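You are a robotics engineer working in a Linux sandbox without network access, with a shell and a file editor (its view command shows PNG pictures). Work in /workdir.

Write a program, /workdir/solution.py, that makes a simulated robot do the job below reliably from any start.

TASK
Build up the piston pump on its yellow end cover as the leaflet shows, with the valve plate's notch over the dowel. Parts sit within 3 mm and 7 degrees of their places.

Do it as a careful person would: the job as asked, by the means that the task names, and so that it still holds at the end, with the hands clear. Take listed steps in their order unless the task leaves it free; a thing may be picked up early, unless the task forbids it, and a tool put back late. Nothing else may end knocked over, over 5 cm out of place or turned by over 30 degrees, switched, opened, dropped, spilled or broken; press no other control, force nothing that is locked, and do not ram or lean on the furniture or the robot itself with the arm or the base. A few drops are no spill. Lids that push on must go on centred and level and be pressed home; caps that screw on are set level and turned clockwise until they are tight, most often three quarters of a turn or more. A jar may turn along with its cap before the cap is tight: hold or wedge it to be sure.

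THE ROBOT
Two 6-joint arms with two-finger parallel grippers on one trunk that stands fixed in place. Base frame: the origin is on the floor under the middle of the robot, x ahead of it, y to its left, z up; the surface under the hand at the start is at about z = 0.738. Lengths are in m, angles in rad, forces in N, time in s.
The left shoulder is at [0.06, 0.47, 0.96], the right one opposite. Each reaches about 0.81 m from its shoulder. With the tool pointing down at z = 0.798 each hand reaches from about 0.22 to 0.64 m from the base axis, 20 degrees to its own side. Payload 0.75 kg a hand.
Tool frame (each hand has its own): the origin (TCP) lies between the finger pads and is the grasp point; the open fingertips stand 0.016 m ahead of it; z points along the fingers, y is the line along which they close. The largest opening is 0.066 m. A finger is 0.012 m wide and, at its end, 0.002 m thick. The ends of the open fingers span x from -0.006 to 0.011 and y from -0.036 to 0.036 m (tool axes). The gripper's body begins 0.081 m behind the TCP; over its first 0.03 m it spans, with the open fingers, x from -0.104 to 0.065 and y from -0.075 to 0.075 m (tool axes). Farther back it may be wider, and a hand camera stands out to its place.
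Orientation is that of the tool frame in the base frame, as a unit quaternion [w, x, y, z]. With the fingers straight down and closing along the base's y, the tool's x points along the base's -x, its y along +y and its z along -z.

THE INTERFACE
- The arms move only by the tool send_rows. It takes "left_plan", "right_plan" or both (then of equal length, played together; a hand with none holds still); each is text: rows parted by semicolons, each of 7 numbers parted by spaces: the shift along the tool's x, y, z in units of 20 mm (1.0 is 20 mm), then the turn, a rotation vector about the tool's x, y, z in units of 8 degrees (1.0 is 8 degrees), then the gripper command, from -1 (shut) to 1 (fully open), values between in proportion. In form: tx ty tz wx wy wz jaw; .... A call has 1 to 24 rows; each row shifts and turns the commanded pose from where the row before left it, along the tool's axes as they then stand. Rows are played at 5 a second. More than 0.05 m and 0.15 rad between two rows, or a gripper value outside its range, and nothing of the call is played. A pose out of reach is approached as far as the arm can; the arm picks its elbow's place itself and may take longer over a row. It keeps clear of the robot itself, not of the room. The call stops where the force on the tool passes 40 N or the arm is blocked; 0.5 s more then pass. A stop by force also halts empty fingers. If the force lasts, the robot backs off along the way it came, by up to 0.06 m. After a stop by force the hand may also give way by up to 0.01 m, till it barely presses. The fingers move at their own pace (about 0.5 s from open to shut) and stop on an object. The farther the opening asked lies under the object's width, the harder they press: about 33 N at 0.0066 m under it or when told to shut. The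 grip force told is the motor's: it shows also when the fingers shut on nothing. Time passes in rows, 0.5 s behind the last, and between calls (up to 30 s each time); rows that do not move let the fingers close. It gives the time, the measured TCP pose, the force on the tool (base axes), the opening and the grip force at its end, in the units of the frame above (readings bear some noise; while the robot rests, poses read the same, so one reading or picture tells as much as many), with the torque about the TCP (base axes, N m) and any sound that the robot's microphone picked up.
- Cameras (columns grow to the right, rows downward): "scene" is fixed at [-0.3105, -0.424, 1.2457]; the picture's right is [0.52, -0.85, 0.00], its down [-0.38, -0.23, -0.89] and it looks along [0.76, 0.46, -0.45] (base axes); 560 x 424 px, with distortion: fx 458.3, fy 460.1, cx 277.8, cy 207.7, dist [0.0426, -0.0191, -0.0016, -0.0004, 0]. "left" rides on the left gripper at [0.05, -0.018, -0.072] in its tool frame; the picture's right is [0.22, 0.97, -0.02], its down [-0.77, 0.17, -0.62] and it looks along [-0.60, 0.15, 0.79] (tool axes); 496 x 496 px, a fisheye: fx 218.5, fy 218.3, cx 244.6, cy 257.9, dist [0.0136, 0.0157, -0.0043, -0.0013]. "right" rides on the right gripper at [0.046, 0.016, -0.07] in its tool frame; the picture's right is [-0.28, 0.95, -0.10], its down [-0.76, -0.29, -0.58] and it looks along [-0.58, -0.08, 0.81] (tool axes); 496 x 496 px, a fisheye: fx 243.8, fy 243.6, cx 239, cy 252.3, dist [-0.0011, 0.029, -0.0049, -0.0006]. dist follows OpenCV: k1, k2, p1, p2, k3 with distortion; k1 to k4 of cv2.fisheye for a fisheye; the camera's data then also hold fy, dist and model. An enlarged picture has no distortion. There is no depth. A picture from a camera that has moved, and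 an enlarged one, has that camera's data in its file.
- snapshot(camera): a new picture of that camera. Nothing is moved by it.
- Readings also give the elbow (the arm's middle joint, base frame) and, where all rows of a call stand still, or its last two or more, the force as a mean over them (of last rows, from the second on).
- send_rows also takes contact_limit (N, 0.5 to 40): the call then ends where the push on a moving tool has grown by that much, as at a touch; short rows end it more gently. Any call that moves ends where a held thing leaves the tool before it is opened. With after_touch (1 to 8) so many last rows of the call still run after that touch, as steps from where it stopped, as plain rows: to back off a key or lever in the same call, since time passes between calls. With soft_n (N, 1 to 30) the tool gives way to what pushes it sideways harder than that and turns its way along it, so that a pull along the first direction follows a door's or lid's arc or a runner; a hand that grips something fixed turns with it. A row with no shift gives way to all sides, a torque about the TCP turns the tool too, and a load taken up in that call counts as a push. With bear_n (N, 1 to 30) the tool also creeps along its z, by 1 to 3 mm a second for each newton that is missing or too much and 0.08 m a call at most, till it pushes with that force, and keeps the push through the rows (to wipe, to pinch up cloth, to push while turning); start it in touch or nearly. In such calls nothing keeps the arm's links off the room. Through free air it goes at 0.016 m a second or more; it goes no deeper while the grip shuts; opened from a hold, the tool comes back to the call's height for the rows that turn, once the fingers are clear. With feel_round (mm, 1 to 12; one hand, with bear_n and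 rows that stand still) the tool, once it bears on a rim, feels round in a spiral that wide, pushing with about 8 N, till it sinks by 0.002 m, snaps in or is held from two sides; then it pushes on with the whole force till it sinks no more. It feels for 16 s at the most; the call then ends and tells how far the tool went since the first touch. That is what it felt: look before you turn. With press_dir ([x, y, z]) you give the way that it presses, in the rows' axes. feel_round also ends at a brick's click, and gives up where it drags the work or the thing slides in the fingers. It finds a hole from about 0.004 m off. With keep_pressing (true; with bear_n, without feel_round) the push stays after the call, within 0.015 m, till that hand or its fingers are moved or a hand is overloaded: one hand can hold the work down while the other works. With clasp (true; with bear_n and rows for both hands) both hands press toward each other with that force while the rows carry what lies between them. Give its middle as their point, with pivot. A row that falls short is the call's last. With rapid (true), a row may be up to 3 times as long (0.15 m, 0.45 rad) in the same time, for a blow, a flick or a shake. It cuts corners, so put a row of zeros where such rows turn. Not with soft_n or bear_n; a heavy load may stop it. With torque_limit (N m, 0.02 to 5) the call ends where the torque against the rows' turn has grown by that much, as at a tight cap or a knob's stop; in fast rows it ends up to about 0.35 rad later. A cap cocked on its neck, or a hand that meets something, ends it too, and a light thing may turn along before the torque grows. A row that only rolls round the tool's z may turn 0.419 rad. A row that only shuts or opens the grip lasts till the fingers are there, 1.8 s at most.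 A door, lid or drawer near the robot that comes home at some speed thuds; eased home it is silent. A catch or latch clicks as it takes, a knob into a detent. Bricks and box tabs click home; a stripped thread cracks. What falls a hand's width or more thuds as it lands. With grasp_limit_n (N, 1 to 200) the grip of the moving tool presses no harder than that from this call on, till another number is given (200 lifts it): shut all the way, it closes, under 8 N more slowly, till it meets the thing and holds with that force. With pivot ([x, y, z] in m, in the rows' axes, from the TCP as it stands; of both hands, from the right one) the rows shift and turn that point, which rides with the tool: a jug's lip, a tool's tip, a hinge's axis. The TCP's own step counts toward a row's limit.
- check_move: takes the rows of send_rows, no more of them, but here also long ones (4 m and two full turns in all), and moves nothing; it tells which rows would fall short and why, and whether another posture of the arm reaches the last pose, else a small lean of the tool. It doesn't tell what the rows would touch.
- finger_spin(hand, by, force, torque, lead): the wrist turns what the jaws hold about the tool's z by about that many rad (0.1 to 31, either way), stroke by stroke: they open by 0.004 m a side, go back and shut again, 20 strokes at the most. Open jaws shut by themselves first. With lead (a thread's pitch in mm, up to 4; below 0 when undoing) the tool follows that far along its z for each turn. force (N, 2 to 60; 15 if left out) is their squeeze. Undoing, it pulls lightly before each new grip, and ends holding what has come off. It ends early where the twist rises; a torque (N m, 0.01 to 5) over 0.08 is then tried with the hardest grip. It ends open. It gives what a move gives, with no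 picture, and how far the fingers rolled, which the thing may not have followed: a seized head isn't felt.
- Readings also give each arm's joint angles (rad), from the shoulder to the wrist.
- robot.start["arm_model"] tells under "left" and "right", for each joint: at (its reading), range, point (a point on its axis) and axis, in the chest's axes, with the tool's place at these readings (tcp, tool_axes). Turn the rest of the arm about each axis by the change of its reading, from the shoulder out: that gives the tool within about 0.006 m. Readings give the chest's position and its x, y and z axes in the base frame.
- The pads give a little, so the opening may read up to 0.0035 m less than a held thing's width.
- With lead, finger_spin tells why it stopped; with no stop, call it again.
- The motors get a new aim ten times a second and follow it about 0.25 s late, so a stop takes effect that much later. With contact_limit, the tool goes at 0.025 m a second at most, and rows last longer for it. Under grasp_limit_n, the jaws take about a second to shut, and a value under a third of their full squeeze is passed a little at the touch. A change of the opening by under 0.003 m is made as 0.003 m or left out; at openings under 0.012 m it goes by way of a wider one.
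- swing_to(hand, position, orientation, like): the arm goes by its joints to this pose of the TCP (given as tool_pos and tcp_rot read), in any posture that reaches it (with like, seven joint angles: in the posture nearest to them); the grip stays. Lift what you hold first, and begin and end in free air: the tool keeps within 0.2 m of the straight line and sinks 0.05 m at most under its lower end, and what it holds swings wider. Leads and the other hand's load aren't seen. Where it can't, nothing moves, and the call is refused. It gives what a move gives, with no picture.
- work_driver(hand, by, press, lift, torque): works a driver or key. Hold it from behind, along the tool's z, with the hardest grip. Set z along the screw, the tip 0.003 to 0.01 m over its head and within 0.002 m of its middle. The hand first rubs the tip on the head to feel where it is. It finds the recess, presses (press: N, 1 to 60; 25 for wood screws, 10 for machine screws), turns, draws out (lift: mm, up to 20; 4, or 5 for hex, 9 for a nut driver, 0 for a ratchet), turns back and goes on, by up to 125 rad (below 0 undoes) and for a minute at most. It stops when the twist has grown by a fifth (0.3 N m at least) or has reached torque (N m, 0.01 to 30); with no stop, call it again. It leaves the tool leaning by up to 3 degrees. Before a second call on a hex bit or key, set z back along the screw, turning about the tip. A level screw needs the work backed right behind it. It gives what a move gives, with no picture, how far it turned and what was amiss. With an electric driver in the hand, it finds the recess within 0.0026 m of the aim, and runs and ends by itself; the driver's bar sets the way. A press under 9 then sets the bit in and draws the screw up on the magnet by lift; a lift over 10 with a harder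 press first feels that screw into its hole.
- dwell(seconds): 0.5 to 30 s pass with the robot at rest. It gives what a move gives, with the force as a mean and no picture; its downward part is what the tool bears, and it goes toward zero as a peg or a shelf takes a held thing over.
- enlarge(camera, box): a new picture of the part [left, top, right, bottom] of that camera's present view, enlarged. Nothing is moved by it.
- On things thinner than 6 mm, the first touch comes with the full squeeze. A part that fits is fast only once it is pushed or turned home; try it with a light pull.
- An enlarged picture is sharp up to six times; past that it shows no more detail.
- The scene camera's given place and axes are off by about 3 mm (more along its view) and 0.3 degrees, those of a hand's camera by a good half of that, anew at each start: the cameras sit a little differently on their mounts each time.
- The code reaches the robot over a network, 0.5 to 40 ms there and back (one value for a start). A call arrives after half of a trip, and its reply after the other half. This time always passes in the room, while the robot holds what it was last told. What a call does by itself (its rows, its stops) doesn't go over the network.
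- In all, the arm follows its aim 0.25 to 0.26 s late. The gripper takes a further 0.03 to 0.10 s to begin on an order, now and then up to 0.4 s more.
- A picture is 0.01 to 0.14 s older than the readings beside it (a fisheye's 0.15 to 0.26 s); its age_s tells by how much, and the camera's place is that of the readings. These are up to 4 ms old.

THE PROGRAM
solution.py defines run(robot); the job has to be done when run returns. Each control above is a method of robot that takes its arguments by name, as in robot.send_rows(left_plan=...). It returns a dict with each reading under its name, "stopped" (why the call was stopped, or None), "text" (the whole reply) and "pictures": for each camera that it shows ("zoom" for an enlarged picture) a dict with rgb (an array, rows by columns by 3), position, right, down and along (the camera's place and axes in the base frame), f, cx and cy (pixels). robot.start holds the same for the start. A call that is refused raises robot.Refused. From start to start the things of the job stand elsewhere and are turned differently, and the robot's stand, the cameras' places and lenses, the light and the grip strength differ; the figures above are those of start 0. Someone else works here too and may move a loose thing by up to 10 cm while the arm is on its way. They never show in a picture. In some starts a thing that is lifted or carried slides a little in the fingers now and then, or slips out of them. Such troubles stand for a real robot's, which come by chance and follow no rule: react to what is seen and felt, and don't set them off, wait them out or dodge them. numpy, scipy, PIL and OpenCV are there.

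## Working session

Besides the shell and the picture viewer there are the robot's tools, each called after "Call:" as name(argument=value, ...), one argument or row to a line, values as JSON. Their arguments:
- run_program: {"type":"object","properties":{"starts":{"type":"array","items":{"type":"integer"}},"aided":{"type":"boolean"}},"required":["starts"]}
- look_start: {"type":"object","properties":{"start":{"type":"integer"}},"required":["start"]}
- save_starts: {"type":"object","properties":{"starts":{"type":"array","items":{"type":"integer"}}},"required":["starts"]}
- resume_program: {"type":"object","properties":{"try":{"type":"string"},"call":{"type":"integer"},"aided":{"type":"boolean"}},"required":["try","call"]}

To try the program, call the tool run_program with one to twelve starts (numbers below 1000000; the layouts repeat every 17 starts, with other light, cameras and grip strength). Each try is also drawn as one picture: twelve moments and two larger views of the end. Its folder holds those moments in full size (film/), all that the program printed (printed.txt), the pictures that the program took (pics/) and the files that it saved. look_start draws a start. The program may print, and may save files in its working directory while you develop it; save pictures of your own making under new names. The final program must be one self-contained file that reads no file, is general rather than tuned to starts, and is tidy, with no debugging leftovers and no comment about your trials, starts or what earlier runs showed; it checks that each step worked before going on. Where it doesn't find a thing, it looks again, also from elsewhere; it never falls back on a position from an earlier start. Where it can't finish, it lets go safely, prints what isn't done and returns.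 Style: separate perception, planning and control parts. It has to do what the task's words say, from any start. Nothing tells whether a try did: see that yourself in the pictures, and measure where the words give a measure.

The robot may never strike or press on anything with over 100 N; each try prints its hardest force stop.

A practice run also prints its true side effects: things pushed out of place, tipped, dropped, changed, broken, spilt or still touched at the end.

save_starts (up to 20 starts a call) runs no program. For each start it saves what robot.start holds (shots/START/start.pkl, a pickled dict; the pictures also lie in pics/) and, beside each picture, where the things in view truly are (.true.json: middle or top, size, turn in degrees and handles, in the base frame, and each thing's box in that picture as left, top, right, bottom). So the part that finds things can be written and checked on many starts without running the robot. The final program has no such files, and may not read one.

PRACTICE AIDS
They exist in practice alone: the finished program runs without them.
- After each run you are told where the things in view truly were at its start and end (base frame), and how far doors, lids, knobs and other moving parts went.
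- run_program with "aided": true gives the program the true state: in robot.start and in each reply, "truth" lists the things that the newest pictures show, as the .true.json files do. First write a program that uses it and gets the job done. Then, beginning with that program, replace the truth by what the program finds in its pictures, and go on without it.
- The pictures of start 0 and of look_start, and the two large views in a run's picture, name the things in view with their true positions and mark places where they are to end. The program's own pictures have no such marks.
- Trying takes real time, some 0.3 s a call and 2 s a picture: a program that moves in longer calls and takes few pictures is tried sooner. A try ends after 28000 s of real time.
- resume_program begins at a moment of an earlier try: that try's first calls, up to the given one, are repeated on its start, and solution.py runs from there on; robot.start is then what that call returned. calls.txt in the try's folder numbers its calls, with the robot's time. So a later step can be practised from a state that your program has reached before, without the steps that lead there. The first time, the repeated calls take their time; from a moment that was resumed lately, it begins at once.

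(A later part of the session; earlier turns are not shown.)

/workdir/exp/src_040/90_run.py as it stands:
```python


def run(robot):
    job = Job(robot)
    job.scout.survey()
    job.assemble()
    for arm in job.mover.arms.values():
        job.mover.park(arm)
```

```bash
cd /workdir; cat src/70_scout.py src/72_steady.py src/74_handler.py
```

```text
# ------------------------------------------------------------------------------------------------
# The job
# ------------------------------------------------------------------------------------------------

class Scout:
    """Carries the hands' cameras over the bench to find things."""

    FIRST_ROUND = [(0.37, 0.12), (0.36, 0.35), (0.58, 0.37), (0.57, 0.14)]
    SECOND_ROUND = [(0.28, 0.23), (0.47, 0.25), (0.47, 0.48), (0.68, 0.27), (0.6, 0.03), (0.3, 0.03), (0.28, 0.45)]

    def __init__(self, bench, mover):
        self.bench, self.mover, self.calibration = bench, mover, bench.calibration

    def sight_cover(self, arm, guess, reach):
        """A view and a good fit of the cover, as seen by a hand that may be some degrees off."""
        view = self.bench.view(arm, COVER, guess, reach)
        fit = view and locate(view, COVER, inverse(self.calibration.camera(view.stance)) @ guess, reach,
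                              all_yaws(COVER, 4 * DEG), (-0.014, 0.0, 0.014), 4 * DEG)
        return (view, fit) if fit and fit.quality > GOOD_FIT else (None, None)

    def find_cover(self):
        for place in ((0.43, 0.02), (0.43, -0.04), (0.38, 0.2), (0.38, -0.2), (0.52, 0.12), (0.52, -0.12)):
            arm = self.mover.nearest_arm(place)
            self.mover.look_from(arm, place, 0.33, lean=22 * DEG)
            plane = upright([*arm.camera[:2, 3], self.calibration.table + COVER.height])
            for _, pose in candidates(arm.snapshot(), COVER, inverse(arm.camera) @ plane, 0.25, 4):
                _, fit = self.sight_cover(arm, arm.camera @ pose, 0.015)
                if fit:
                    cover = Thing(COVER, self.bench.pose_of(fit), COVER.height, fitted=True)
                    self.bench.record(cover, fit, stays=0.06)
                    return cover
        raise Hopeless("the end cover is nowhere to be seen")

    def calibrate(self, cover):
        """Looks at the cover from several sides with each hand, and finds its dowel."""
        dowel = []
        for arm in self.mover.arms.values():
            seen = 0
            for height, spin, lean in ((0.3, 0.3, 35), (0.25, 1.3, 15), (0.23, 2.6, 5),
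                                       (0.23, 0.9, 40), (0.2, 0.3, 30)):
                self.mover.look_from(arm, cover.top, height if seen else 0.3, spin, lean * DEG)
                reach = 0.025 if seen else 0.06
                view, fit = self.sight_cover(arm, cover.pose, reach)
                if fit:
                    self.bench.record(cover, fit, stays=reach)
                    dowel.append(dowel_scores(view, fit.pose))
                    seen += 1
            if seen < 3:
                raise Failed("the end cover cannot be made out")
        cover.pose = cover.pose @ upright((0, 0, 0), np.nanmedian(dowel, axis=0).argmax() * TURN / 4)

    def check_cover(self):
        """Looks whether the pump still stands in its place, and finds it again if not."""
        cover, *parts = [thing for thing in self.bench.things if thing.fitted]
        for arm in reversed(self.mover.arms.values()):
            self.mover.look_from(arm, cover.top, 0.27)
            if self.bench.observe(arm, cover):
                return
        found = self.find_cover().pose
        turn = wrap(yaw_of(found) - yaw_of(cover.pose), TURN / 4)
        self.bench.carry([cover, *parts], cover.pose, with_yaw(found, yaw_of(cover.pose) + turn))
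        if not parts:
            self.calibrate(cover)

    def missing(self):
        return [kind for kind in MOST_DISTINCT_FIRST if self.bench.lacks(kind)]

    def survey(self):
        """Finds the cover if need be, and the fixtures and all loose parts anew."""
        bench = self.bench
        if not bench.things:
            cover = self.find_cover()
            self.calibrate(cover)
            bench.things.append(cover)
        bench.chart = Chart()
        for place in self.both_sides(self.FIRST_ROUND, "right"):
            self.mover.look_from(self.mover.nearest_arm(place), place, 0.31, lean=20 * DEG)
            bench.survey(self.mover.nearest_arm(place))
        bench.things = [thing for thing in bench.things if thing.fitted]
        bench.fixtures = bench.chart.fixtures(self.calibration.table, bench.things[0].solid)
        self.search()

    @staticmethod
    def both_sides(places, first):
        return [(x, -y * SIDE[hand]) for hand in (first, OTHER[first]) for x, y in places]

    def comb(self, places, height):
        """Looks down from one place after the other for as long as a part is missing."""
        for place in places:
            if self.missing():
                self.mover.look_from(self.mover.nearest_arm(place), place, height, lean=10 * DEG)
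                self.bench.scan(self.mover.nearest_arm(place), self.missing())

    def search(self):
        """Looks for the missing parts, first where they were lost and then all over the bench."""
        for kind, place in self.bench.last_seen.items():
            if self.bench.lacks(kind):
                outward = direction(self.mover.nearest_arm(place).chain.bearing(place))
                self.comb([place + step * outward for step in (-0.03, -0.13, 0.08)], 0.26 + kind.height / 2)
        self.comb(self.both_sides(self.FIRST_ROUND, "left"), 0.3)
        self.comb([fixture.pose[:3, 3] for fixture in self.bench.fixtures[1::-1]], 0.35)
        self.comb(self.both_sides(self.SECOND_ROUND, "left"), 0.28)


class Steady:
    """The left hand, holding the retainer down on its guide while the right one fits the pistons.

    The pistons are a friction fit in the retainer and would tip it. The same hand turns the
    retainer from bore to bore, so that each piston goes in on the side where there is room.
    """

    PITCH = TURN / 7
    STROKE = 27 * DEG
    BACKLASH = 4 * DEG    # the barrel, which the pistons drag along, lags the retainer by this
    FORCE = 8.0

    def __init__(self, pump, mover):
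        self.pump, self.bench, self.mover = pump, pump.bench, mover
        self.arm = mover.arms["left"]
        self.heading = self.lean = self.grip = None

    @property
    def present(self):
        return self.heading is not None

    def _station(self):
        return Station(upright(self.pump.part(RETAINER).top), 11 * MM, FULL_OPENING, 0.03, self.bench.solids())

    def _look(self):
        if not self.bench.observe_rotor(self.arm):
            raise Failed("the retainer plate cannot be made out on the pump")

    def _turn_wanted(self):
        """How far clockwise the retainer has to go next; zero once that is not worth a stroke.

        With no piston in, its holes go over the bores; with all in, it is squared up with the cover.
        """
        retainer, count = self.pump.part(RETAINER), len(self.bench.all(PISTON, fitted=True))
        last_place, yaw = CHAINS["right"].bearing(retainer.top) + 228 * DEG, yaw_of(retainer.pose)
        if count == 0:
            retainer.pose = upright(retainer.top, yaw + (last_place - TURN / 4 - yaw) // self.PITCH * self.PITCH)
        if count in (0, 7):
            offset = wrap(yaw - yaw_of(self.pump.part(COVER if count else BARREL).pose), self.PITCH)
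            return offset if abs(offset) > 3 * DEG else 0.0
        x, y, _ = self.pump.seat(PISTON)[:3, 3] - retainer.top
        return self.STROKE if wrap(np.arctan2(y, x) - last_place) > 0 else 0.0

    def _come(self):
        station = self._station()
        grip = self.mover.planner.steadying_grip(self.arm.hand, station, self.STROKE)
        if grip is None:
            raise Hopeless("there is no room to hold the retainer plate")
        self.mover.travel(self.arm, station.grip(*grip, station.rise))
        self.heading, self.lean = grip
        self.mover.parked.add(self.arm.hand)
        self.arm.set_opening(FULL_OPENING)
        self.arm.settle()
        self._look()
        self._go(0)

    def _go(self, back):
        goal = self._station().grip(self.heading + back, self.lean)
        point = apply(inverse(goal), self.pump.part(RETAINER).top)
        self.arm.follow(straight(self.arm.tool, goal), 0.8)
        for _ in range(3):
            if norm(self.arm.miss(goal, point)) > 2.5 * MM:
                self.arm.step(goal, point)

    def _close(self):
        self.arm.set_opening(2 * RETAINER.radius - 8 * MM, rows=4)
        self.grip = self.arm.tool

    def _turn(self, angle):
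        self._go(max(angle, 0))
        self._close()
        retainer = self.pump.part(RETAINER).pose
        excess = np.sign(angle) * self.BACKLASH if self.bench.all(PISTON, fitted=True) else 0.0
        angles = [*(np.array([0, 0.15, 0.4, 0.65, 0.88, 1, 1]) * (angle + excess)), angle + excess / 2, angle]
        turned = [retainer @ upright((0, 0, 0), -each) for each in angles]
        poses = [pose @ inverse(retainer) @ self.grip for pose in turned]
        self.arm.bear(poses, 2.0)
        self.grip = poses[-1]
        self.bench.set_rotor(turned[-1])
        self.relax()
        self._look()

    def stand_by(self):
        """Turns the next bore into its working place, and waits with open fingers round the retainer."""
        if not self.present:
            self._come()
        for _ in range(6):
            if self.pump.to_do()[0] is PISTON and self.pump.occupant(PISTON) or not (angle := self._turn_wanted()):
                self.bench.standing_hand = hand_solids(self.arm.tool)
                return
            self._turn(angle)
        raise Failed("the retainer plate does not turn")

    def hold(self):
        if self.grip is None:
            self._close()
            self.arm.bear([self.grip] * 2, self.FORCE)

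    def relax(self):
        if self.grip is not None:
            grip, self.grip = self.grip, None
            self.arm.bear([grip], 0.0)
        if self.present:
            self.arm.set_opening(FULL_OPENING)

    def leave(self):
        """Lets go and lifts the hand clear of the pump."""
        if self.present:
            self.mover.park(self.mover.arms["right"])
            self.relax()
            self.heading, self.bench.standing_hand = None, []
            self.mover.parked.discard(self.arm.hand)
            self.arm.lift(0.04, FINGER_END * UP)


class Handler:
    """Picks parts up and puts them down."""

    def __init__(self, bench, mover):
        self.bench, self.mover, self.planner = bench, mover, mover.planner

    def station(self, thing, pose=None):
        """Where and how the fingers take a thing as it lies, or would take it in another pose."""
        kind, pose = thing.kind, thing.pose if pose is None else pose
        foot = pose[2, 3] - kind.height
        heights = self.bench.heights_round(thing, pose[:3, 3])
        floor = max(height for height in heights if height <= max(foot + 3 * MM, min(heights)))
        return Station(pose, min(kind.grip_depth, max(pose[2, 3] - floor, kind.height) - MM),
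                       min(2 * kind.radius + 13 * MM, FULL_OPENING),
                       max(max(heights) + 8 * MM - foot, kind.grip_depth + 0.012, 0.02),
                       self.bench.solids(thing), kind.mass)

    def pick(self, thing, plan):
        """Takes a thing and lifts it clear; returns the arm that holds it."""
        arm, kind = self.mover.arms[plan.hand], thing.kind
        station = self._come_over(arm, thing, plan)
        goal = station.grip(plan.pick_heading, plan.lean)
        point = apply(inverse(goal), thing.top)
        arm.approach(shifted(goal, (station.depth + 2 * MM) * UP), point, 1.6 * MM)
        if arm.lower(goal, point, 7 * MM) > 3 * MM:
            raise Failed(f"the fingers do not get round the {kind.name}")
        arm.hold = inverse(arm.tool) @ thing.pose
        arm.hold[1, 3] = 0
        try:
            arm.set_opening(2 * kind.radius - 3 * MM, rows=5)
            arm.set_opening(0.0)
            arm.held = thing
            self.check_grip(arm)
            self._loosen(arm)
        except Failed:
            arm.held = None
            arm.set_opening(station.opening)
            raise
        arm.lift(station.rise, arm.foot, station.rise)
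        self.check_grip(arm)
        return arm

    def _come_over(self, arm, thing, plan):
        """Brings the open fingers over a thing, looking on the way whether it is still there."""
        station = self.station(thing)
        safe = max(station.rise, self.bench.calibration.table + 0.072 + station.depth - station.top[2])
        for height in sorted({safe, station.depth + 0.012}, reverse=True):
            self.mover.travel(arm, station.grip(plan.pick_heading, plan.lean, height))
            arm.set_opening(station.opening)
            arm.settle()
            if not self.bench.observe(arm, thing, 10 * MM):
                self.bench.lose(thing)
                raise Failed(f"the {thing.kind.name} is no longer where it was")
            station = self.station(thing)
        return station

    def _loosen(self, arm):
        """Makes a gripped part ready to be lifted."""
        thing, kind = arm.held, arm.held.kind
        if thing.on_pedestal and kind.hole <= WIDEST_SPIGOT:
            self._tip(arm)
        for _ in range(2):
            if self.planner.overload(arm.hand, arm.tool, arm.load) and thing.level and not thing.on_pedestal:
                points = np.vstack([hand_points(arm.opening),
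                                    apply(arm.hold, cylinder_points(kind.radius, kind.height - 5 * MM, 3))])
                solids = [s for s in self.bench.solids(thing) if s.pose[2, 3] > thing.top[2] - kind.height + 3 * MM]
                arm.bear(self.planner.drag(arm.hand, arm.tool, arm.load, points, solids), 0.0)

    def _tip(self, arm):
        """Tips a gripped plate toward the board's middle, so that the board stays down, until it gives.

        A plate that sits tight on its spigot would take the board along if it were simply lifted.
        """
        start, axis = arm.tool, upright(arm.held.top, heading_of(arm.tool))
        way = -np.sign(apply(inverse(axis), self.bench.fixtures[0].pose[:3, 3])[1])
        for first, last, rows in ((0, 7, 20), (7, 8, 24), (8, 9, 24), (9, 10, 24)):
            arm.bear([axis @ make_pose(rot_x(way * angle * DEG)) @ inverse(axis) @ start
                      for angle in np.linspace(first, last, rows)], 4.0)
            if self.bench.observe_held(arm) and tilt_of(arm.tool @ arm.hold) > 5 * DEG:
                return
        raise Failed(f"the {arm.held.kind.name} sits tight on its spigot")

    @staticmethod
    def check_grip(arm):
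        if not arm.grips:
            raise Failed(f"the {arm.held.kind.name} is not in the fingers")

    @staticmethod
    def let_go(arm, station):
        thing, pose = arm.held, arm.tool @ arm.hold
        thing.pose, thing.level, thing.mark, arm.held = pose, None, None, None
        arm.set_opening(station.opening, rows=3)
        arm.lift(station.depth + 0.012, arm.hold[:3, 3])

    def spots(self, thing, hand):
        """Places on the bare table with room for a thing, the handiest for that hand first."""
        table, *solids = self.bench.solids(thing)
        places = np.insert(self.bench.chart.open_places(0.04), 2, table.pose[2, 3], axis=1)
        room = np.min([solid.distances(places + 5 * MM * UP) for solid in solids], axis=0) - thing.kind.radius
        costs = norm(places[:, :2] - [0.37, -0.17 * SIDE[hand]], axis=1) + 3 * np.maximum(0.08 - room, 0)
        chosen = []
        for index in np.argsort(costs)[:150]:
            if room[index] > 0.03 and all(norm(places[index] - other) > 0.055 for other in chosen):
                chosen.append(places[index])
        return chosen[:12]

    def set_down(self, arm, station, heading, symmetry=0):
        self.mover.travel(arm, shifted(arm.placing(station.pose, heading, symmetry), 0.035 * UP), 0.7)
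        arm.settle()
        self.bench.observe_held(arm)
        goal = arm.placing(station.pose, heading, symmetry)
        arm.follow(straight(arm.tool, shifted(goal, 0.025 * UP)), 0.4)
        arm.lower(shifted(goal, -1.2 * MM * UP), arm.foot, 6 * MM, 4.0)
        self.let_go(arm, station)

    def relocate(self, thing, hand, onward):
        """Moves a thing to a place and yaw for which `onward` gives a finite cost; tells whether there is one."""
        keyed, here = int(thing.kind.symmetry == 1), self.station(thing)
        for spot in self.spots(thing, hand):
            options = []
            for yaw in np.arange(6 if keyed else 1) * TURN / 6:
                there = self.station(thing, upright(spot + thing.kind.height * UP, yaw))
                if np.isfinite(cost := onward(there)) and (plan := self.planner.plan(here, there, SIDE, keyed)):
                    options.append((cost + plan.cost, plan, there))
            if options:
                _, plan, there = min(options, key=lambda option: option[0])
                self.set_down(self.pick(thing, plan), there, plan.place_heading, keyed)
                return True
        return False

    def empty(self, arm):
        """Puts aside what a hand holds after a mishap, or notes that it has dropped it."""
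        arm.settle()
        thing = arm.held
        thing.pose = arm.tool @ arm.hold
        if arm.opening < 3 * MM:
            arm.held = None
            self.bench.lose(thing)
            return
        rise = self.station(thing).rise
        arm.lift(rise, arm.foot, rise)
        lean = np.arctan2(arm.hold[0, 2], -arm.hold[2, 2])
        for spot in self.spots(thing, arm.hand):
            station = self.station(thing, upright(spot + thing.kind.height * UP))
            cost, heading = min((self.planner.station_cost(arm.hand, station, heading, lean), heading)
                                for heading in arm.chain.bearing(spot) + Planner.SPINS)
            if np.isfinite(cost):
                self.set_down(arm, station, heading)
                return
        raise Hopeless(f"there is no place to put the {thing.kind.name} down")
```

```bash
cd /workdir; cat src/76_fitter.py src/78_job.py src/90_run.py dev/hooks.py dev/resume.py
```

```text
class Fitter:
    """Puts held parts on the pump and sees them home."""

    def __init__(self, pump, mover, steady):
        self.pump, self.bench, self.mover, self.steady = pump, pump.bench, mover, steady

    def _check_hold(self, arm):
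        arm.settle()
        Handler.check_grip(arm)
        if not self.bench.observe_held(arm):
            raise Failed(f"the {arm.held.kind.name} cannot be made out in the fingers")

    def _look_at_guides(self, arm, kind):
        """Measures what a part has to be lined up with; tells whether any of it was seen."""
        seen = [self.bench.observe(arm, guide) for guide in self.pump.guides(kind)]
        if kind is PISTON:
            return self.bench.observe_rotor(arm) or self.steady.present and self.bench.observe_rotor(self.steady.arm)
        return any(seen)

    def _seated(self, arm, heading, height=0.0):
        """The tool pose in which the held part is that far over its seat."""
        kind = arm.held.kind
        return shifted(arm.placing(self.pump.seat(kind), heading, kind.symmetry), height * UP)

    def _line_up(self, arm, heading):
        """Brings the held part over its seat, by way of a place from where the camera sees past it."""
        kind, pump = arm.held.kind, self.pump
        over = self._seated(arm, heading, pump.hover(kind) + 4 * MM)
        sight = apply(over, arm.hold[:3, 3]) - apply(over, self.bench.calibration.mount(arm.hand)[:3, 3])
        shadow = max(kind.radius + sight @ direction(heading), 0) * kind.height / -sight[2]
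        aside = pump.part(COVER).top - pump.seat(kind)[:3, 3] - (0.032 + kind.radius + shadow) * direction(heading)
        self.mover.travel(arm, shifted(over, aside * [1, 1, 0]), 0.7)
        if kind is PISTON:
            self.steady.hold()
        self._check_hold(arm)
        if not self._look_at_guides(arm, kind):
            raise Failed("the pump is not where it was")
        arm.follow(straight(arm.tool, self._seated(arm, heading, pump.hover(kind))), 0.4)
        self._check_hold(arm)
        if kind is PISTON:
            self.bench.observe_rotor(arm)

    @staticmethod
    def _aims(kind):
        """Where a part is tried in turn, outward from the shoulder and across; an arm that bears down slides outward.

        A slender part, which may hang askew, is tried all round.
        """
        if kind.slender:
            return [(-0.5, 0, 0), *(2.2 * direction(sixth * TURN / 6) - (0.5, 0, 0) for sixth in (3, 1, 5, 2, 4, 0))]
        return [(-0.7, 0, 0), (-1.2, 0.8, 0), (-1.2, -0.8, 0), (-2, 0, 0)]

    def _enter(self, arm, heading):
        """Lowers the held part onto what guides it; tells whether it went on."""
        kind = arm.held.kind
        entry, bite = self.pump.entry(kind), (7.5 if kind is PISTON else 5.5) * MM
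        for aim in self._aims(kind):
            mouth = self._seated(arm, heading, entry)
            goal = shifted(mouth, rot_z(arm.chain.bearing(mouth[:3, 3])) @ aim * MM)
            arm.approach(shifted(goal, 2 * MM * UP), arm.foot, self.pump.leeway(kind))
            if (arm.lower(shifted(goal, -bite * UP), arm.foot, 4 * MM, 5.0) < 3.6 * MM
                    and (kind is not VALVE or norm(arm.miss(mouth, arm.foot)[:2]) < 2.2 * MM)):
                return True
            arm.lift(0.011, arm.foot, 0.011)
            self._check_hold(arm)
        return False

    def _drive_piston(self, arm, heading):
        """Pushes the held piston through the retainer; tells whether its tip has found the bore."""
        goal = self._seated(arm, heading, self.pump.release(PISTON))
        return arm.press(goal, arm.hold[:3, 3], 12.0) < 8.9 * MM and self.bench.observe_held(arm)

    def insert(self, arm, heading):
        """Lines the held part up and lowers it as far as the fingers can; tells whether it went on."""
        kind = arm.held.kind
        self._line_up(arm, heading)
        if self._enter(arm, heading):
            if kind is not PISTON:
                arm.lower(self._seated(arm, heading), arm.foot, 0.013)
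            if kind is not PISTON or self._drive_piston(arm, heading):
                return True
        below = -arm.miss(self._seated(arm, heading, self.pump.hover(kind)), arm.foot)[2]
        arm.lift(below, arm.foot, max(below - 8 * MM, 0))
        self.steady.relax()
        return False

    def _press_piston(self, piston, plan, force):
        """Pushes a piston home with the tips of the closed fingers."""
        arm, height = self.mover.arms[plan.hand], self.pump.height_of(piston)
        spot = piston.top - height * UP - 2 * MM * direction(plan.place_heading)
        goal = shifted(grip_pose(1.5 * MM, plan.place_heading, min(plan.lean, 48 * DEG)), spot)
        point = apply(inverse(goal), spot)
        self.mover.travel(arm, shifted(goal, (height + 0.014) * UP), 0.6)
        arm.set_opening(0.0)
        self.steady.hold()
        arm.approach(shifted(goal, (height + 5 * MM) * UP), point, 2 * MM)
        arm.press(goal, point, force)
        self.steady.relax()

    def inspect(self, thing, plan):
        """Looks where a part has come to rest over its seat; tells whether it is there."""
        arm, kind, seen = self.mover.arms[plan.hand], thing.kind, False
        seat = self.pump.seat(kind)[:3, 3]
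        spin = wrap(plan.place_heading - arm.chain.bearing(seat)) * -SIDE[arm.hand]
        for back, side in ((0.05, 0.0), (0.035, 1.0), (0.035, -1.0)):
            self.mover.look_from(arm, seat - back * direction(plan.place_heading + side), 0.25, spin, 38 * DEG)
            self._look_at_guides(arm, kind)
            if self.bench.find_over(arm, thing, self.pump.seat(kind), self.pump.hover(kind) - 0.014):
                if seen or kind is PISTON or self.pump.is_home(thing):
                    return True
                seen = True
        return seen

    def finish(self, thing, plan):
        """Sees a part that rests over its seat home."""
        for force in (20.0, 20.0, 24.0, 28.0):
            if thing.kind is PISTON:
                self._press_piston(thing, plan, force)
            if not self.inspect(thing, plan):
                self.bench.lose(thing)
                raise Failed(f"the {thing.kind.name} is not to be seen on the pump")
            if self.pump.is_home(thing):
                self.pump.accept(thing)
                return
            if not self.pump.is_started(thing):
                break
        raise Failed(f"the {thing.kind.name} stays {self.pump.height_of(thing) / MM:.0f} mm over its seat")


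class Job:
    """Fits the parts one after the other, and puts things in order after a mishap."""

    TRIES = 6

    def __init__(self, robot):
        mounts = {hand: inverse(read_tool(robot.start, hand)) @ camera_pose(robot.start["pictures"][hand])
                  for hand in SIDE}
        self.calibration = Calibration(mounts)
        self.bench = Bench(self.calibration)
        self.pump = Pump(self.bench)
        self.planner = Planner(self.calibration)
        self.mover = Mover(robot, self.bench, self.planner)
        self.scout = Scout(self.bench, self.mover)
        self.steady = Steady(self.pump, self.mover)
        self.handler = Handler(self.bench, self.mover)
        self.fitter = Fitter(self.pump, self.mover, self.steady)
        self.plan = None    # how the latest part was taken to the pump

    def gather_pistons(self):
        """Moves the pistons that the right hand could hardly reach past the growing pump."""
        def onward(station):
            crowded = replace(station, solids=station.solids + self.pump.finished_solids())
            return 0.0 if self.planner.can_reach("right", crowded) else np.inf

        for piston in self.bench.all(PISTON):
            if onward(self.handler.station(piston)):
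                self.handler.relocate(piston, "right", onward)

    def choose(self, kind):
        """The part of that kind that is easiest to fit, and the way to do it; it is moved first if need be."""
        if not self.bench.all(kind, fitted=False):
            self.steady.leave()
            self.scout.survey()
        occupant = self.pump.occupant(kind)
        things = [occupant] if occupant else self.bench.all(kind, fitted=False)
        if not things:
            raise Hopeless(f"the {kind.name} cannot be found")

        def way(station):
            return self.planner.plan(station, self.pump.station(kind), ["right"] if kind is PISTON else SIDE,
                                     kind.symmetry)

        def onward(station):
            return plan.cost if (plan := way(station)) else np.inf

        for _ in range(3):
            if kind is PISTON:
                self.steady.stand_by()
            options = [(thing, plan) for thing in things if (plan := way(self.handler.station(thing)))]
            if options:
                return min(options, key=lambda option: option[1].cost)
            self.steady.leave()
            hand = "right" if kind is PISTON else self.mover.nearest_arm(things[0].top).hand
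            if not any(self.handler.relocate(thing, hand, onward) for thing in things):
                break
        for thing in things:
            self.bench.lose(thing)
        raise Failed(f"the {kind.name} is out of reach")

    def fit_next(self):
        kind = self.pump.to_do()[0]
        if kind is not PISTON and self.steady.present:
            self.steady.stand_by()
            self.steady.leave()
        thing = self.pump.occupant(kind)
        if thing and self.pump.is_started(thing):
            self.steady.stand_by()
        elif thing is None or not self.pump.is_home(thing):
            thing, self.plan = self.choose(kind)
            if kind is PISTON and thing is self.pump.occupant(kind):
                self.steady.hold()
            arm = self.handler.pick(thing, self.plan)
            if not any(self.fitter.insert(arm, self.plan.place_heading) for _ in range(2)):
                raise Failed(f"the {kind.name} does not go in")
            self.handler.let_go(arm, self.pump.station(kind))
        self.fitter.finish(thing, self.plan)

    def empty_hands(self):
        for arm in self.mover.arms.values():
            if arm.held:
                self.handler.empty(arm)
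        self.steady.leave()

    def recover(self):
        """Empties the hands and finds out how things stand."""
        self.empty_hands()
        if self.bench.fixtures and self.pump.to_do():
            self.scout.check_cover()
            kind = self.pump.to_do()[0]
            thing = Thing(kind, self.pump.seat(kind))
            if self.plan and self.bench.lost_near(kind, thing.top):
                self.bench.things.append(thing)
                if not self.fitter.inspect(thing, self.plan):
                    self.bench.lose(thing)
            self.scout.search()

    def withdraw(self):
        self.empty_hands()
        for arm in self.mover.arms.values():
            self.mover.park(arm)

    def attempt(self, step):
        """Runs a step until it works, and recovers in between."""
        for count in range(1, self.TRIES + 1):
            try:
                if count > 1:
                    self.recover()
                step()
                return
            except Failed as trouble:
                if count == self.TRIES or isinstance(trouble, Hopeless):
                    raise
                print(f"Trying again: {trouble}")

    def assemble(self):
        self.attempt(self.scout.survey)
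        self.attempt(self.gather_pistons)
        while self.pump.to_do():
            self.attempt(self.fit_next)


def run(robot):
    job = Job(robot)
    try:
        job.assemble()
        print("The pump is built up.")
    except Failed as trouble:
        print(f"Stopping, as {trouble}. Not fitted: {', '.join(kind.name for kind in job.pump.to_do())}.")
    for _ in range(3):
        try:
            job.withdraw()
            return
        except Failed as trouble:
            print(f"The hands are not clear yet: {trouble}")


# ---- development hooks ----
import pickle, time, traceback
cv2.setNumThreads(1)
np.set_printoptions(precision=2, suppress=True, linewidth=220)
PICS=[];LOG=[];CALL=[0];TRUTH=[];NOW=[0.];JOB=[None];T0=time.time()
class _Robot:
    def __init__(s,r): s._r=r;s.start=r.start;s.Refused=r.Refused;s.note(r.start)
    def note(s,rep):
        for t in rep.get('truth',[]) or []:
            TRUTH[:]=[o for o in TRUTH if not(o['name']==t['name'] and ('piston' not in t['name'] or 'block' in t['name'] or norm(np.subtract(o['centre'],t['centre']))<.005))]+[t]
    def __getattr__(s,n):
        def f(**k):
            rep=getattr(s._r,n)(**k);CALL[0]+=1;s.note(rep);NOW[0]=rep.get('time',NOW[0])
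            for c,p in (rep.get('pictures') or {}).items(): p['call']=CALL[0];p['cam']=c;PICS.append(CALL[0])
            if 'out of reach' in rep.get('text',''): say('REPLY',[l for l in rep['text'].split('\n') if 'reach' in l])
            if rep.get('stopped') or 'ound' in rep.get('text','').replace('round',''): say('REPLY',rep.get('stopped'),[l for l in rep['text'].split('\n') if 'ound' in l])
            return rep
        return f
TRACE=open('trace.txt','w')
def say(*a): print('%4d %4.0f/%.0f'%(CALL[0],NOW[0],time.time()-T0),*a,flush=True,file=TRACE)
def wrapm(cls,name,after=None,before=None):
    old=getattr(cls,name)
    def f(*a,**k):
        if before: before(*a,**k)
        r=old(*a,**k)
        if after: after(r,*a,**k)
        return r
    setattr(cls,name,f)
def _v(r,v,p,st,mount,op,plane):
    v.pic={k:x for k,x in p.items() if k!='rgb'};v.op=op
    LOG.append(dict(t='view',pic=v.pic,hand=st.hand,joints=st.joints,load=st.load,mount=mount,op=op,plane=plane,cam=JOB[0].calibration.camera(st),table=JOB[0].calibration.table))
wrapm(View,'__init__',_v)
wrapm(Job,'__init__',before=lambda j,r:JOB.__setitem__(0,j))
_locate=locate
def locate(view,kind,guess,reach,yaws,lifts=(0.,),tilt=.5*DEG):
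    f=_locate(view,kind,guess,reach,yaws,lifts,tilt)
    LOG.append(dict(t='fit',pic=view.pic,kind=kind.name if kind not in ROTORS else 'rotor%d'%ROTORS.index(kind),guess=guess,reach=reach,yaws=yaws,lifts=lifts,tilt=tilt,clear=cv2.imencode('.png',view.clear)[1],pose=f and f.pose,q=f and f.quality,cam=JOB[0].calibration.camera(view.stance)))
    if f: d=to_motion(inverse(guess)@f.pose);say('  fit',view.stance.hand[0],kind.name,'q%.2f'%f.quality,d[:3]/MM,d[3:]/DEG)
    else: say('  fit',kind.name,None)
    return f
wrapm(Arm,'_send',lambda r,a,*x:LOG.append(dict(t='send',call=CALL[0],hand=a.hand,aim=a.aim,joints=a.joints,tool=a.tool,op=a.opening,terms=a.slack.terms.copy(),load=a.load,ft=a._ft)))
wrapm(Arm,'_read',lambda r,a,rep:setattr(a,'_ft',np.r_[rep[a.hand+'_ft_force'],rep[a.hand+'_ft_torque']]))
wrapm(Arm,'_drive',lambda r,a,path,ways,*x:LOG[-1].update(ways=ways,n=len(path)))
wrapm(Arm,'_best_shift',lambda r,a,*x:setattr(a,'_b',r))
def _st(r,a,g,p,*x,**k):
    LOG[-1].update(miss=a.miss(g,p),turn=to_motion(inverse(g)@a.tool)[3:],b=a._b);say('    step',a.miss(g,p)/MM,LOG[-1]['turn']/DEG,'f %.1f'%a.upward_force)
wrapm(Arm,'step',_st)
wrapm(Arm,'follow',lambda r,a,P,*x,**k:say('    follow',P[-1][:3,3]/MM,(a.tool[:3,3]-P[-1][:3,3])/MM))
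wrapm(Arm,'set_opening',lambda r,a,o,*x,**k:say('    open %.1f -> %.1f'%(o/MM,a.opening/MM)))
wrapm(Handler,'pick',before=lambda j,t,p,*x,**k:say('PICK',t.kind.name,t.top/MM,p.hand,'lean %.0f head %.0f -> %.0f cost %.2f'%(p.lean/DEG,wrap(p.pick_heading)/DEG,wrap(p.place_heading)/DEG,p.cost),'real %.0f cpu %.0f'%(time.time()-T0,time.process_time())))
wrapm(Bench,'record',lambda r,b,t,f,*x,**k:say('  rec',t.kind.name,t.top/MM,'%.1f'%(yaw_of(t.pose)/DEG),'dz %.1f'%((b.pose_of(f)[2,3]-t.top[2])/MM)))
wrapm(Bench,'observe_held',lambda r,b,a:say('  HELD',a.held.kind.name,r,to_motion(a.hold@inverse(a._h))[3:]/DEG,(a.hold-a._h)[:3,3]/MM,'tilt %.1f'%(tilt_of(a.tool@a.hold)/DEG),'M %.2f'%norm(a._ft[3:5])),lambda b,a:setattr(a,'_h',a.hold))
wrapm(Fitter,'_enter',lambda r,j,a,*x:say('ENTER',r))
wrapm(Handler,'set_down',before=lambda j,a,st,*x:say('SETDOWN',a.hand,a.held.kind.name,st.top/MM))
wrapm(Job,'recover',before=lambda j:(say('RECOVER'),_ck(j,'rk')))
wrapm(Arm,'approach',lambda r,a,g,p,t:say('  APPROACH',a.miss(g,p)/MM))
wrapm(Fitter,'insert',lambda r,j,a,*x:say('INSERT',a.held.kind.name,r))
wrapm(Bench,'observe_rotor',lambda r,b,a:say('  ROTOR',a.hand,r,(b.all(RETAINER)[0].top-b.all(COVER)[0].top)/MM,'%.1f'%(yaw_of(b.all(RETAINER)[0].pose)/DEG)))
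wrapm(Bench,'find_over',lambda r,b,a,t,seat,*x:say('SITS',t.kind.name,None if not r else (t.pose-seat)[:3,3]/MM,'' if not r else '%.1f'%(wrap(yaw_of(t.pose)-yaw_of(seat),TURN/max(t.kind.symmetry,1))/DEG)))
wrapm(Bench,'record_loose',lambda r,b,t,f:t.level or say('  ODD',t.kind.name,t.top/MM,'tilt %.1f'%(tilt_of(t.pose)/DEG)))
wrapm(Arm,'lower',lambda r,a,*x,**k:say('  LOWER %.1f f %.1f -> %.1f'%(r/MM,a._f0,a.upward_force)),lambda a,*x,**k:setattr(a,'_f0',a.upward_force))
wrapm(Steady,'hold',lambda r,s:say('STEADY %.0f %.0f'%(s.heading/DEG,s.lean/DEG),s.arm._ft))
wrapm(Arm,'press',lambda r,a,g,p,l:say('  PRESS left %.1f force %.1f'%(r/MM,l),a.miss(g,p)/MM))
wrapm(Arm,'bear',lambda r,a,P,f:say('    bear',a.hand[0],'%.1f'%f,a.tool[2,3]/MM,(a.tool-P[-1])[:3,3]/MM,a.upward_force))
wrapm(Failed,'__init__',lambda r,e,*x:say('TROUBLE',*x))
class _P(pickle.Pickler):
    def persistent_id(s,o):
        if isinstance(o,_Robot): return 'ROBOT'
        if isinstance(o,Kind) or (isinstance(o,type) and globals().get(o.__name__) is o): return [k for k,v in globals().items() if v is o][0]
class _U(pickle.Unpickler):
    def persistent_load(s,n): return globals()[n]
def _ck(j,n='ck'): say('CHECKPOINT',n,j.pump.to_do()[0].name);j._rec=n=='rk';_P(open('ck_%d.pkl'%CALL[0],'wb'),1).dump(j)
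wrapm(Job,'fit_next',before=_ck)
wrapm(Job,'gather_pistons',before=_ck)
_run=run
def run(robot):
    try: _run(_Robot(robot))
    except BaseException: print(traceback.format_exc()[-300:]);say(traceback.format_exc())
    finally:
        c=JOB[0].calibration
        say('END real %.0f cpu %.0f'%(time.time()-T0,time.process_time()))
        pickle.dump(dict(log=LOG,piccalls=PICS,truth=TRUTH,errors=c.errors,table=c.table,mounts=c.nominal_mounts,things=[(t.kind.name,t.pose,t.fitted) for t in JOB[0].bench.things]),open('log.pkl','wb'))
def _load(robot):
    global ROBOT
    import base64,zlib,io
    ROBOT=robot;job=JOB[0]=_U(io.BytesIO(zlib.decompress(base64.b64decode(CK)))).load();CALL[0]=CKCALL
    return job
def _run(robot):
    job=_load(robot)
    first=[job._rec]
    def step():
        if first and first.pop(): raise Failed('resumed')
        if job.pump.to_do()[0] is VALVE: job.gather_pistons()
    job.attempt(step)
    for _ in range(globals().get('NPARTS',99)):
        if job.pump.to_do(): job.attempt(job.fit_next)
    job.withdraw()
```

```bash
cd /workdir; cat tools/t.sh; for r in runs/046_*; do echo "== $r"; grep -E "PICK|TROUBLE|SETDOWN" $r/trace.txt | grep -B1 TROUBLE | grep -v '^--' | cut -c1-150 | head -12; done
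```

```text
#!/bin/bash
# t.sh PATTERN [run prefix] [width]
grep -hE "$1" /workdir/runs/${2:-$(ls /workdir/runs | tail -1 | cut -c1-3)*}/trace.txt | sed -E "s#^ *([0-9]+) +[0-9]+/[0-9]+#\1#" | sed 's/\(\.[0-9]\)[0-9]* /\1 /g; s/\(\.[0-9]\)[0-9]*\]/\1]/g; s/  */ /g; s/\[ /[/g; s/ \]/]/g' | cut -c1-${3:-130}
== runs/046_start120
 215  245/271 PICK cylinder barrel [393.39 406.33 782.67] left lean 44 head -42 -> -70 cost 2.19 real 271 cpu 14
 217  254/277 TROUBLE the arm cannot go there
 224  268/288 PICK cylinder barrel [393.39 406.33 782.67] left lean 44 head -42 -> -70 cost 2.19 real 288 cpu 15
 226  277/294 TROUBLE the arm cannot go there
 234  292/306 PICK cylinder barrel [393.39 406.33 782.67] left lean 44 head -42 -> -70 cost 2.19 real 306 cpu 16
 237  302/312 TROUBLE the arm cannot go there
 245  318/324 PICK cylinder barrel [393.39 406.33 782.67] left lean 44 head -42 -> -70 cost 2.19 real 324 cpu 17
 247  327/329 TROUBLE the arm cannot go there
 255  342/340 PICK cylinder barrel [393.39 406.33 782.67] left lean 44 head -42 -> -70 cost 2.19 real 340 cpu 18
 257  351/346 TROUBLE the arm cannot go there
 264  365/357 PICK cylinder barrel [393.39 406.33 782.67] left lean 44 head -42 -> -70 cost 2.19 real 357 cpu 20
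 267  375/363 TROUBLE the arm cannot go there
== runs/046_start121
 406  467/539 PICK retainer plate [382.28 114.28 757.16] right lean 33 head 66 -> 58 cost 0.60 real 539 cpu 18
 429  504/605 TROUBLE stopped in row 14 (right hand): the held thing left the tool; the commanded pose is now the measured one
 435  518/617 PICK retainer plate [382.28 112.91 755.49] right lean 33 head 74 -> 68 cost 1.19 real 617 cpu 20
 441  531/629 TROUBLE the retainer plate is no longer where it was
== runs/046_start122
 124  123/144 PICK valve plate [410.83 213.29 761.01] left lean 27 head 143 -> -64 cost 1.58 real 144 cpu 10
 151  161/183 TROUBLE stopped in row 6 (left hand): the held thing left the tool; the commanded pose is now the measured one
 661  813/1373 PICK piston [ 575.28 -138.6   789.99] right lean 33 head 58 -> 75 cost 0.38 real 1373 cpu 52
 719  873/1597 TROUBLE stopped in row 4 (left hand): the held thing left the tool; the commanded pose is now the measured one
 789  978/1950 PICK piston [ 534.11 -363.36  789.93] right lean 33 head 48 -> 74 cost 0.40 real 1950 cpu 56
 856 1055/2316 TROUBLE the piston cannot be made out in the fingers
== runs/046_start123
== runs/046_start124
 131  119/153 PICK valve plate [322.05 173.15 774.64] left lean 33 head -154 -> -64 cost 1.34 real 153 cpu 11
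 159  156/187 TROUBLE stopped in row 6 (left hand): the held thing left the tool; the commanded pose is now the measured one
 822  926/1996 PICK piston [ 396.6  -273.76  802.68] right lean 33 head 75 -> 62 cost 0.43 real 1996 cpu 43
 983 1100/2964 TROUBLE the piston does not go in
1021 1166/3024 PICK piston [ 351.23 -179.38  802.19] right lean 33 head 90 -> 62 cost 0.48 real 3024 cpu 47
1026 1178/3034 TROUBLE the piston is no longer where it was
1473 1577/4146 PICK piston [ 321.28 -292.76  802.54] right lean 39 head 79 -> 92 cost 0.41 real 4146 cpu 62
1786 1830/4624 TROUBLE the piston cannot be found
== runs/046_start125
== runs/046_start128
 436  471/539 PICK ball guide [571.06 142.96 775.22] left lean 39 head -8 -> -30 cost 1.47 real 539 cpu 20
 442  477/544 TROUBLE the ball guide is no longer where it was
 505  555/634 PICK retainer plate [515.76 268.43 773.44] left lean 39 head 40 -> -30 cost 0.76 real 634 cpu 22
 510  565/642 TROUBLE the retainer plate is no longer where it was
1304 1412/4102 PICK thrust plate [528.59 355.54 779.12] left lean 39 head 21 -> -30 cost 0.91 real 4102 cpu 43
1311 1424/4111 TROUBLE the thrust plate is no longer where it was
== runs/046_start129
 127  120/152 PICK valve plate [425.52 114.37 760.39] left lean 33 head -121 -> -67 cost 1.52 real 152 cpu 11
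 147  151/183 TROUBLE stopped in row 12 (left hand): the held thing left the tool; the commanded pose is now the measured one
== runs/046_start130
 122  118/146 PICK valve plate [347.3  124.45 771.32] left lean 33 head -146 -> -66 cost 1.40 real 146 cpu 10
 141  146/171 TROUBLE stopped in row 4 (left hand): the held thing left the tool; the commanded pose is now the measured one
 154  166/194 PICK valve plate [343.02 111.25 770.04] left lean 39 head -129 -> -26 cost 2.01 real 194 cpu 17
 173  202/231 TROUBLE stopped in row 3 (left hand): the held thing left the tool; the commanded pose is now the measured one
 186  224/255 PICK valve plate [307.03 127.86 764.12] left lean 39 head 148 -> -86 cost 1.74 real 255 cpu 29
 202  254/286 TROUBLE the valve plate is not in the fingers
 323  407/438 PICK cylinder barrel [572.32 127.62 788.84] left lean 44 head -6 -> -26 cost 1.60 real 438 cpu 43
 328  414/446 TROUBLE the cylinder barrel is no longer where it was
 506  645/709 PICK retainer plate [333.11 212.56 769.53] left lean 39 head -98 -> -66 cost 0.73 real 709 cpu 50
 528  686/744 TROUBLE stopped in row 7 (left hand): the held thing left the tool; the commanded pose is now the measured one
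== runs/046_start131
 403  467/547 PICK retainer plate [515.42 166.65 764.63] left lean 39 head 1 -> -33 cost 1.02 real 547 cpu 19
 427  512/621 TROUBLE the retainer plate sits tight on its spigot
== runs/046_start132
 179  201/228 PICK drive shaft [363.7  173.82 875.96] left lean 27 head -19 -> -25 cost 0.06 real 228 cpu 12
 187  215/239 TROUBLE the drive shaft is no longer where it was
1109 1180/3539 PICK piston [ 344.36 -197.07  794.96] right lean 33 head 89 -> 96 cost 0.42 real 3539 cpu 42
1292 1378/4570 TROUBLE the piston does not go in
1327 1441/4619 PICK piston [ 249.57 -120.2   790.13] right lean 33 head 107 -> 86 cost 0.44 real 4619 cpu 46
1333 1453/4627 TROUBLE the piston is no longer where it was
1507 1622/4772 PICK piston [ 304.24 -366.34  791.16] right lean 39 head 88 -> 106 cost 0.49 real 4772 cpu 55
1775 1886/5201 TROUBLE the piston cannot be found
== runs/046_start133
```

```bash
cd /workdir; show(){ awk -v a=$2 -v b=$3 '$1>=a && $1<=b' runs/046_start$1/trace.txt | sed -E "s#^ *([0-9]+) +([0-9]+)/[0-9]+#\1#" | sed 's/\(\.[0-9]\)[0-9]* /\1 /g; s/\(\.[0-9]\)[0-9]*\]/\1]/g; s/  */ /g; s/\[ /[/g; s/ \]/]/g' | cut -c1-120; }; show 122 138 151; echo; show 124 146 159; echo; show 129 138 147; echo; show 130 133 141;  echo; show 130 165 173; echo; show 130 196 202; echo;  show 130 518 528
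```

```text
138 step [2.1 -1.8 1.1] [0.0 0.0 0.0] f -3.7
139 step [2.8 -0.8 2.4] [0.1 0.0 -0.1] f -2.0
139 LOWER 0.6 f 1.4 -> -2.0
140 open 55.0 -> 57.3
141 open 0.0 -> 57.0
142 step [-1.2 0.0 -1.0] [0.1 0.4 -0.0] f -5.0
143 step [-1.6 1.2 -3.1] [0.2 0.7 0.0] f -4.5
144 follow [418.1 209.2 832.6] [0.9 -0.8 1.3]
146 follow [420.0 79. 832.6] [1.2 1.6 -2.2]
147 follow [420.0 79. 812.4] [0.6 0.2 -1.5]
149 fit l valve plate q0.8 [0.6 0.0 0.3] [0.2 -0.3 0.0]
149 HELD valve plate True [0.2 0.3 0.0] [0.7 0.0 -0.] tilt 0.0 M 0.10
150 fit l end cover q1.0 [-0.5 -0.1 -1.0] [-0.0 -0.0 -0.0]
150 rec end cover [451.8 12.7 766.9] -74.3 dz 0.0
151 REPLY stopped in row 6 (left hand): the held thing left the tool; the commanded pose is now the measured one []
151 TROUBLE stopped in row 6 (left hand): the held thing left the tool; the commanded pose is now the measured one
151 RECOVER
151 CHECKPOINT rk valve plate

146 step [-1.1 -0.1 2.1] [-0.9 0.6 -0.3] f -2.5
147 step [0.4 -0.5 1.0] [-0.0 0.0 0.0] f -3.4
148 step [-0.0 -0.1 0.9] [-0.1 0.1 -0.0] f -2.6
149 step [0.6 0.4 -0.8] [0.6 -0.7 0.3] f 2.4
150 step [0.1 0.5 -0.4] [0.6 -0.6 0.0] f 2.2
151 step [0.9 0.1 -1.4] [0.7 -0.8 -0.0] f 0.7
151 APPROACH [0.9 0.1 1.5]
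152 step [0.0 -0.5 1.1] [0.7 -0.8 -0.3] f 1.8
153 step [-0.0 -0.6 0.3] [0.4 -0.6 -0.2] f 1.7
153 LOWER 0.5 f 0.7 -> 1.7
154 open 55.0 -> 57.3
155 open 0.0 -> 57.0
156 step [0.3 0.3 0.4] [-0. -0.2 -0.0] f -4.6
157 step [-1.2 0.0 -1.7] [-0.2 -0.0 -0.2] f -4.3
158 follow [329.6 175.9 846.6] [1.6 -0.2 -0.5]
159 REPLY stopped in row 6 (left hand): the held thing left the tool; the commanded pose is now the measured one []
159 TROUBLE stopped in row 6 (left hand): the held thing left the tool; the commanded pose is now the measured one
159 RECOVER
159 CHECKPOINT rk valve plate

138 step [0.5 0.1 1.3] [0. 0.0 0.2] f 2.4
139 step [0.1 0.3 -0.0] [-0.0 0.0 -0.0] f 2.2
140 step [0.0 0.3 -0.8] [-0.1 0.0 -0.0] f 2.1
140 APPROACH [0.0 0.3 0.1]
141 step [-1.2 1.3 -1.3] [-0.4 0.0 -0.3] f 1.5
141 LOWER 0.2 f 2.1 -> 1.5
142 open 55.0 -> 57.4
143 open 0.0 -> 56.8
144 step [-1.3 1.3 -4.] [-0.4 -0.0 -0.5] f -4.6
145 step [-2. 1.1 -4.3] [-0.7 0.0 -0.5] f -4.8
146 follow [427.8 123.4 830.5] [1.6 -1.2 -3.6]
147 REPLY stopped in row 12 (left hand): the held thing left the tool; the commanded pose is now the measured one []
147 TROUBLE stopped in row 12 (left hand): the held thing left the tool; the commanded pose is now the measured one
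147 RECOVER
147 CHECKPOINT rk valve plate

133 step [-0.6 0.1 -0.6] [-0.0 -0.1 -0.2] f 2.0
134 step [0.0 -0.9 0.1] [0.2 -0.1 -0.1] f 2.3
134 APPROACH [0.0 -0.9 1.1]
135 step [-1.3 -0.4 0.2] [-0.0 -0.0 -0.3] f 2.4
136 step [0.5 -1.9 0.9] [-0.3 0.0 -0.0] f 0.8
136 LOWER 0.6 f 2.3 -> 0.8
137 open 55.0 -> 57.1
138 open 0.0 -> 56.6
139 step [-1.5 0.0 -0.7] [-0.3 0.0 -0.0] f -4.2
140 step [0.2 -1.0 -0.3] [-0.9 0.1 0.2] f -4.1
141 REPLY stopped in row 4 (left hand): the held thing left the tool; the commanded pose is now the measured one []
141 TROUBLE stopped in row 4 (left hand): the held thing left the tool; the commanded pose is now the measured one
141 RECOVER
141 CHECKPOINT rk valve plate

165 fit l valve plate q0.8 [-0.2 -0.1 0.0] [-0.1 0.0 -0.0]
165 ODD valve plate [343.3 110.9 770.7] tilt 18.2
166 step [0.4 -0.6 -0.9] [0.1 0.3 -0.1] f 2.1
167 step [-0.4 0.3 -0.5] [0.1 0.3 -0.1] f 1.6
168 step [-0.4 0.2 -0.1] [0.2 0.3 -0.3] f 1.8
169 step [-0.7 0.4 -0.4] [0.2 0.3 -0.2] f 1.1
169 APPROACH [-0.7 0.4 0.5]
170 step [-0.9 0.8 -0.9] [0.3 0.3 -0.2] f 1.7
170 LOWER 0.8 f 1.1 -> 1.7
171 open 55.0 -> 56.6
172 open 0.0 -> 55.2
173 REPLY stopped in row 3 (left hand): the held thing left the tool; the commanded pose is now the measured one []
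173 TROUBLE stopped in row 3 (left hand): the held thing left the tool; the commanded pose is now the measured one
173 RECOVER
173 CHECKPOINT rk valve plate

196 step [1.3 -0.9 -0.5] [0.1 0.3 -0.2] f 1.2
197 step [0.4 -0.9 -0.9] [0.2 0.0 -0.2] f 0.9
198 step [-0.0 -0.2 0.4] [0.2 0.1 -0.2] f 1.1
199 step [0.1 -0.5 -1.4] [0.3 -0.1 -0.2] f 1.4
199 APPROACH [0.1 -0.5 -0.4]
200 step [-0.4 0.3 -1.7] [0.3 -0.1 -0.3] f 1.8
200 LOWER -0.4 f 1.4 -> 1.8
201 open 55.0 -> 55.2
202 open 0.0 -> 50.7
202 TROUBLE the valve plate is not in the fingers

518 step [0.0 -0.1 -0.2] [0.2 -0.0 0.2] f 2.2
519 step [-0.0 -0.2 0.0] [0.1 0.0 0.1] f 2.7
520 step [-0.1 -0.3 -0.0] [0.1 0.0 0.2] f 2.8
520 APPROACH [-0.1 -0.3 0.9]
521 step [0.5 -0.7 0.7] [0.2 0. 0.2] f 3.5
522 step [0.6 -0.6 1.2] [0.3 -0.0 0.2] f 2.0
523 step [0.4 -0.8 0.5] [0.3 -0. 0.2] f 3.4
523 LOWER 0.3 f 2.8 -> 3.4
524 open 55.0 -> 57.1
525 open 0.0 -> 56.8
526 bear l 4.0 774.1 [0.9 -0.5 1.6] 9.6
527 fit l retainer plate q0.9 [0.3 -0.1 0.5] [0.5 -0.0 -0.5]
527 HELD retainer plate True [-0.2 -0.4 0.5] [0.5 -0.2 -0.2] tilt 6.7 M 0.19
528 REPLY stopped in row 7 (left hand): the held thing left the tool; the commanded pose is now the measured one []
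528 TROUBLE stopped in row 7 (left hand): the held thing left the tool; the commanded pose is now the measured one
528 RECOVER
528 CHECKPOINT rk retainer plate
```

```bash
cd /workdir; grep -h "PICK valve" runs/046_*/trace.txt | cut -c1-110; ls runs/046_start130; head -c 1500 runs/046_start130/printed.txt; sed -n '139,141p' runs/046_start130/calls.txt | cut -c1-700
```

```text
 121  128/147 PICK valve plate [348.87 168.57 763.99] left lean 44 head -77 -> -90 cost 1.81 real 147 cpu 10
 119  122/146 PICK valve plate [365.2  288.26 758.59] left lean 39 head -156 -> -26 cost 2.30 real 146 cpu 11
 124  123/144 PICK valve plate [410.83 213.29 761.01] left lean 27 head 143 -> -64 cost 1.58 real 144 cpu 10
 196  233/271 PICK valve plate [441.2   16.67 780.82] left lean 27 head -12 -> -14 cost 2.41 real 271 cpu 31
 139  132/162 PICK valve plate [405.81 116.88 762.14] left lean 33 head -138 -> -64 cost 1.35 real 162 cpu 12
 131  119/153 PICK valve plate [322.05 173.15 774.64] left lean 33 head -154 -> -64 cost 1.34 real 153 cpu 11
 171  176/208 PICK valve plate [332.42 120.68 763.21] left lean 33 head -126 -> -14 cost 2.34 real 208 cpu 17
 146  137/174 PICK valve plate [323.88 150.88 759.12] left lean 33 head -137 -> -74 cost 1.29 real 174 cpu 14
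 214  179/223 PICK valve plate [499.96 181.14 776.21] left lean 39 head -119 -> -30 cost 2.01 real 223 cpu 15
 127  120/152 PICK valve plate [425.52 114.37 760.39] left lean 33 head -121 -> -67 cost 1.52 real 152 cpu 11
 159  173/211 PICK valve plate [417.76  26.36 742.23] left lean 27 head -76 -> -138 cost 2.52 real 211 cpu 19
 193  231/261 PICK valve plate [251.02 217.93 742.21] left lean 39 head 125 -> -67 cost 2.90 real 261 cpu 20
 122  118/146 PICK valve plate [347.3  124.45 771.32] left lean 33 head -146 -> -66 cost 1.40 real 146 cpu 10
 154  166/194 PICK valve plate [343.02 111.25 770.04] left lean 39 head -129 -> -26 cost 2.01 real 194 cpu 17
 186  224/255 PICK valve plate [307.03 127.86 764.12] left lean 39 head 148 -> -86 cost 1.74 real 255 cpu 29
 209  267/297 PICK valve plate [306.46 127.56 764.45] left lean 39 head 148 -> -86 cost 1.71 real 297 cpu 36
 130  120/152 PICK valve plate [489.95 340.76 768.51] left lean 33 head -157 -> -23 cost 1.90 real 152 cpu 12
 122  122/146 PICK valve plate [358.99 210.22 762.89] left lean 33 head -64 -> -135 cost 3.68 real 146 cpu 10
 121  125/149 PICK valve plate [350.26  95.98 760.58] left lean 27 head 154 -> -36 cost 2.50 real 149 cpu 11
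calls.txt
ck_1001.pkl
ck_1094.pkl
ck_1182.pkl
ck_122.pkl
ck_1271.pkl
ck_141.pkl
ck_154.pkl
ck_173.pkl
ck_186.pkl
ck_203.pkl
ck_209.pkl
ck_263.pkl
ck_323.pkl
ck_328.pkl
ck_339.pkl
ck_395.pkl
ck_443.pkl
ck_506.pkl
ck_528.pkl
ck_541.pkl
ck_592.pkl
ck_686.pkl
ck_777.pkl
ck_871.pkl
film
film.png
log.pkl
pics
printed.txt
solution.py
trace.txt
Trying again: stopped in row 4 (left hand): the held thing left the tool; the commanded pose is now the measured one
Trying again: stopped in row 3 (left hand): the held thing left the tool; the commanded pose is now the measured one
Trying again: the valve plate is not in the fingers
Trying again: the cylinder barrel is no longer where it was
Trying again: stopped in row 7 (left hand): the held thing left the tool; the commanded pose is now the measured one
The pump is built up.
139 142.4 s send_rows
140 144.3 s send_rows
141 146.1 s send_rows
```

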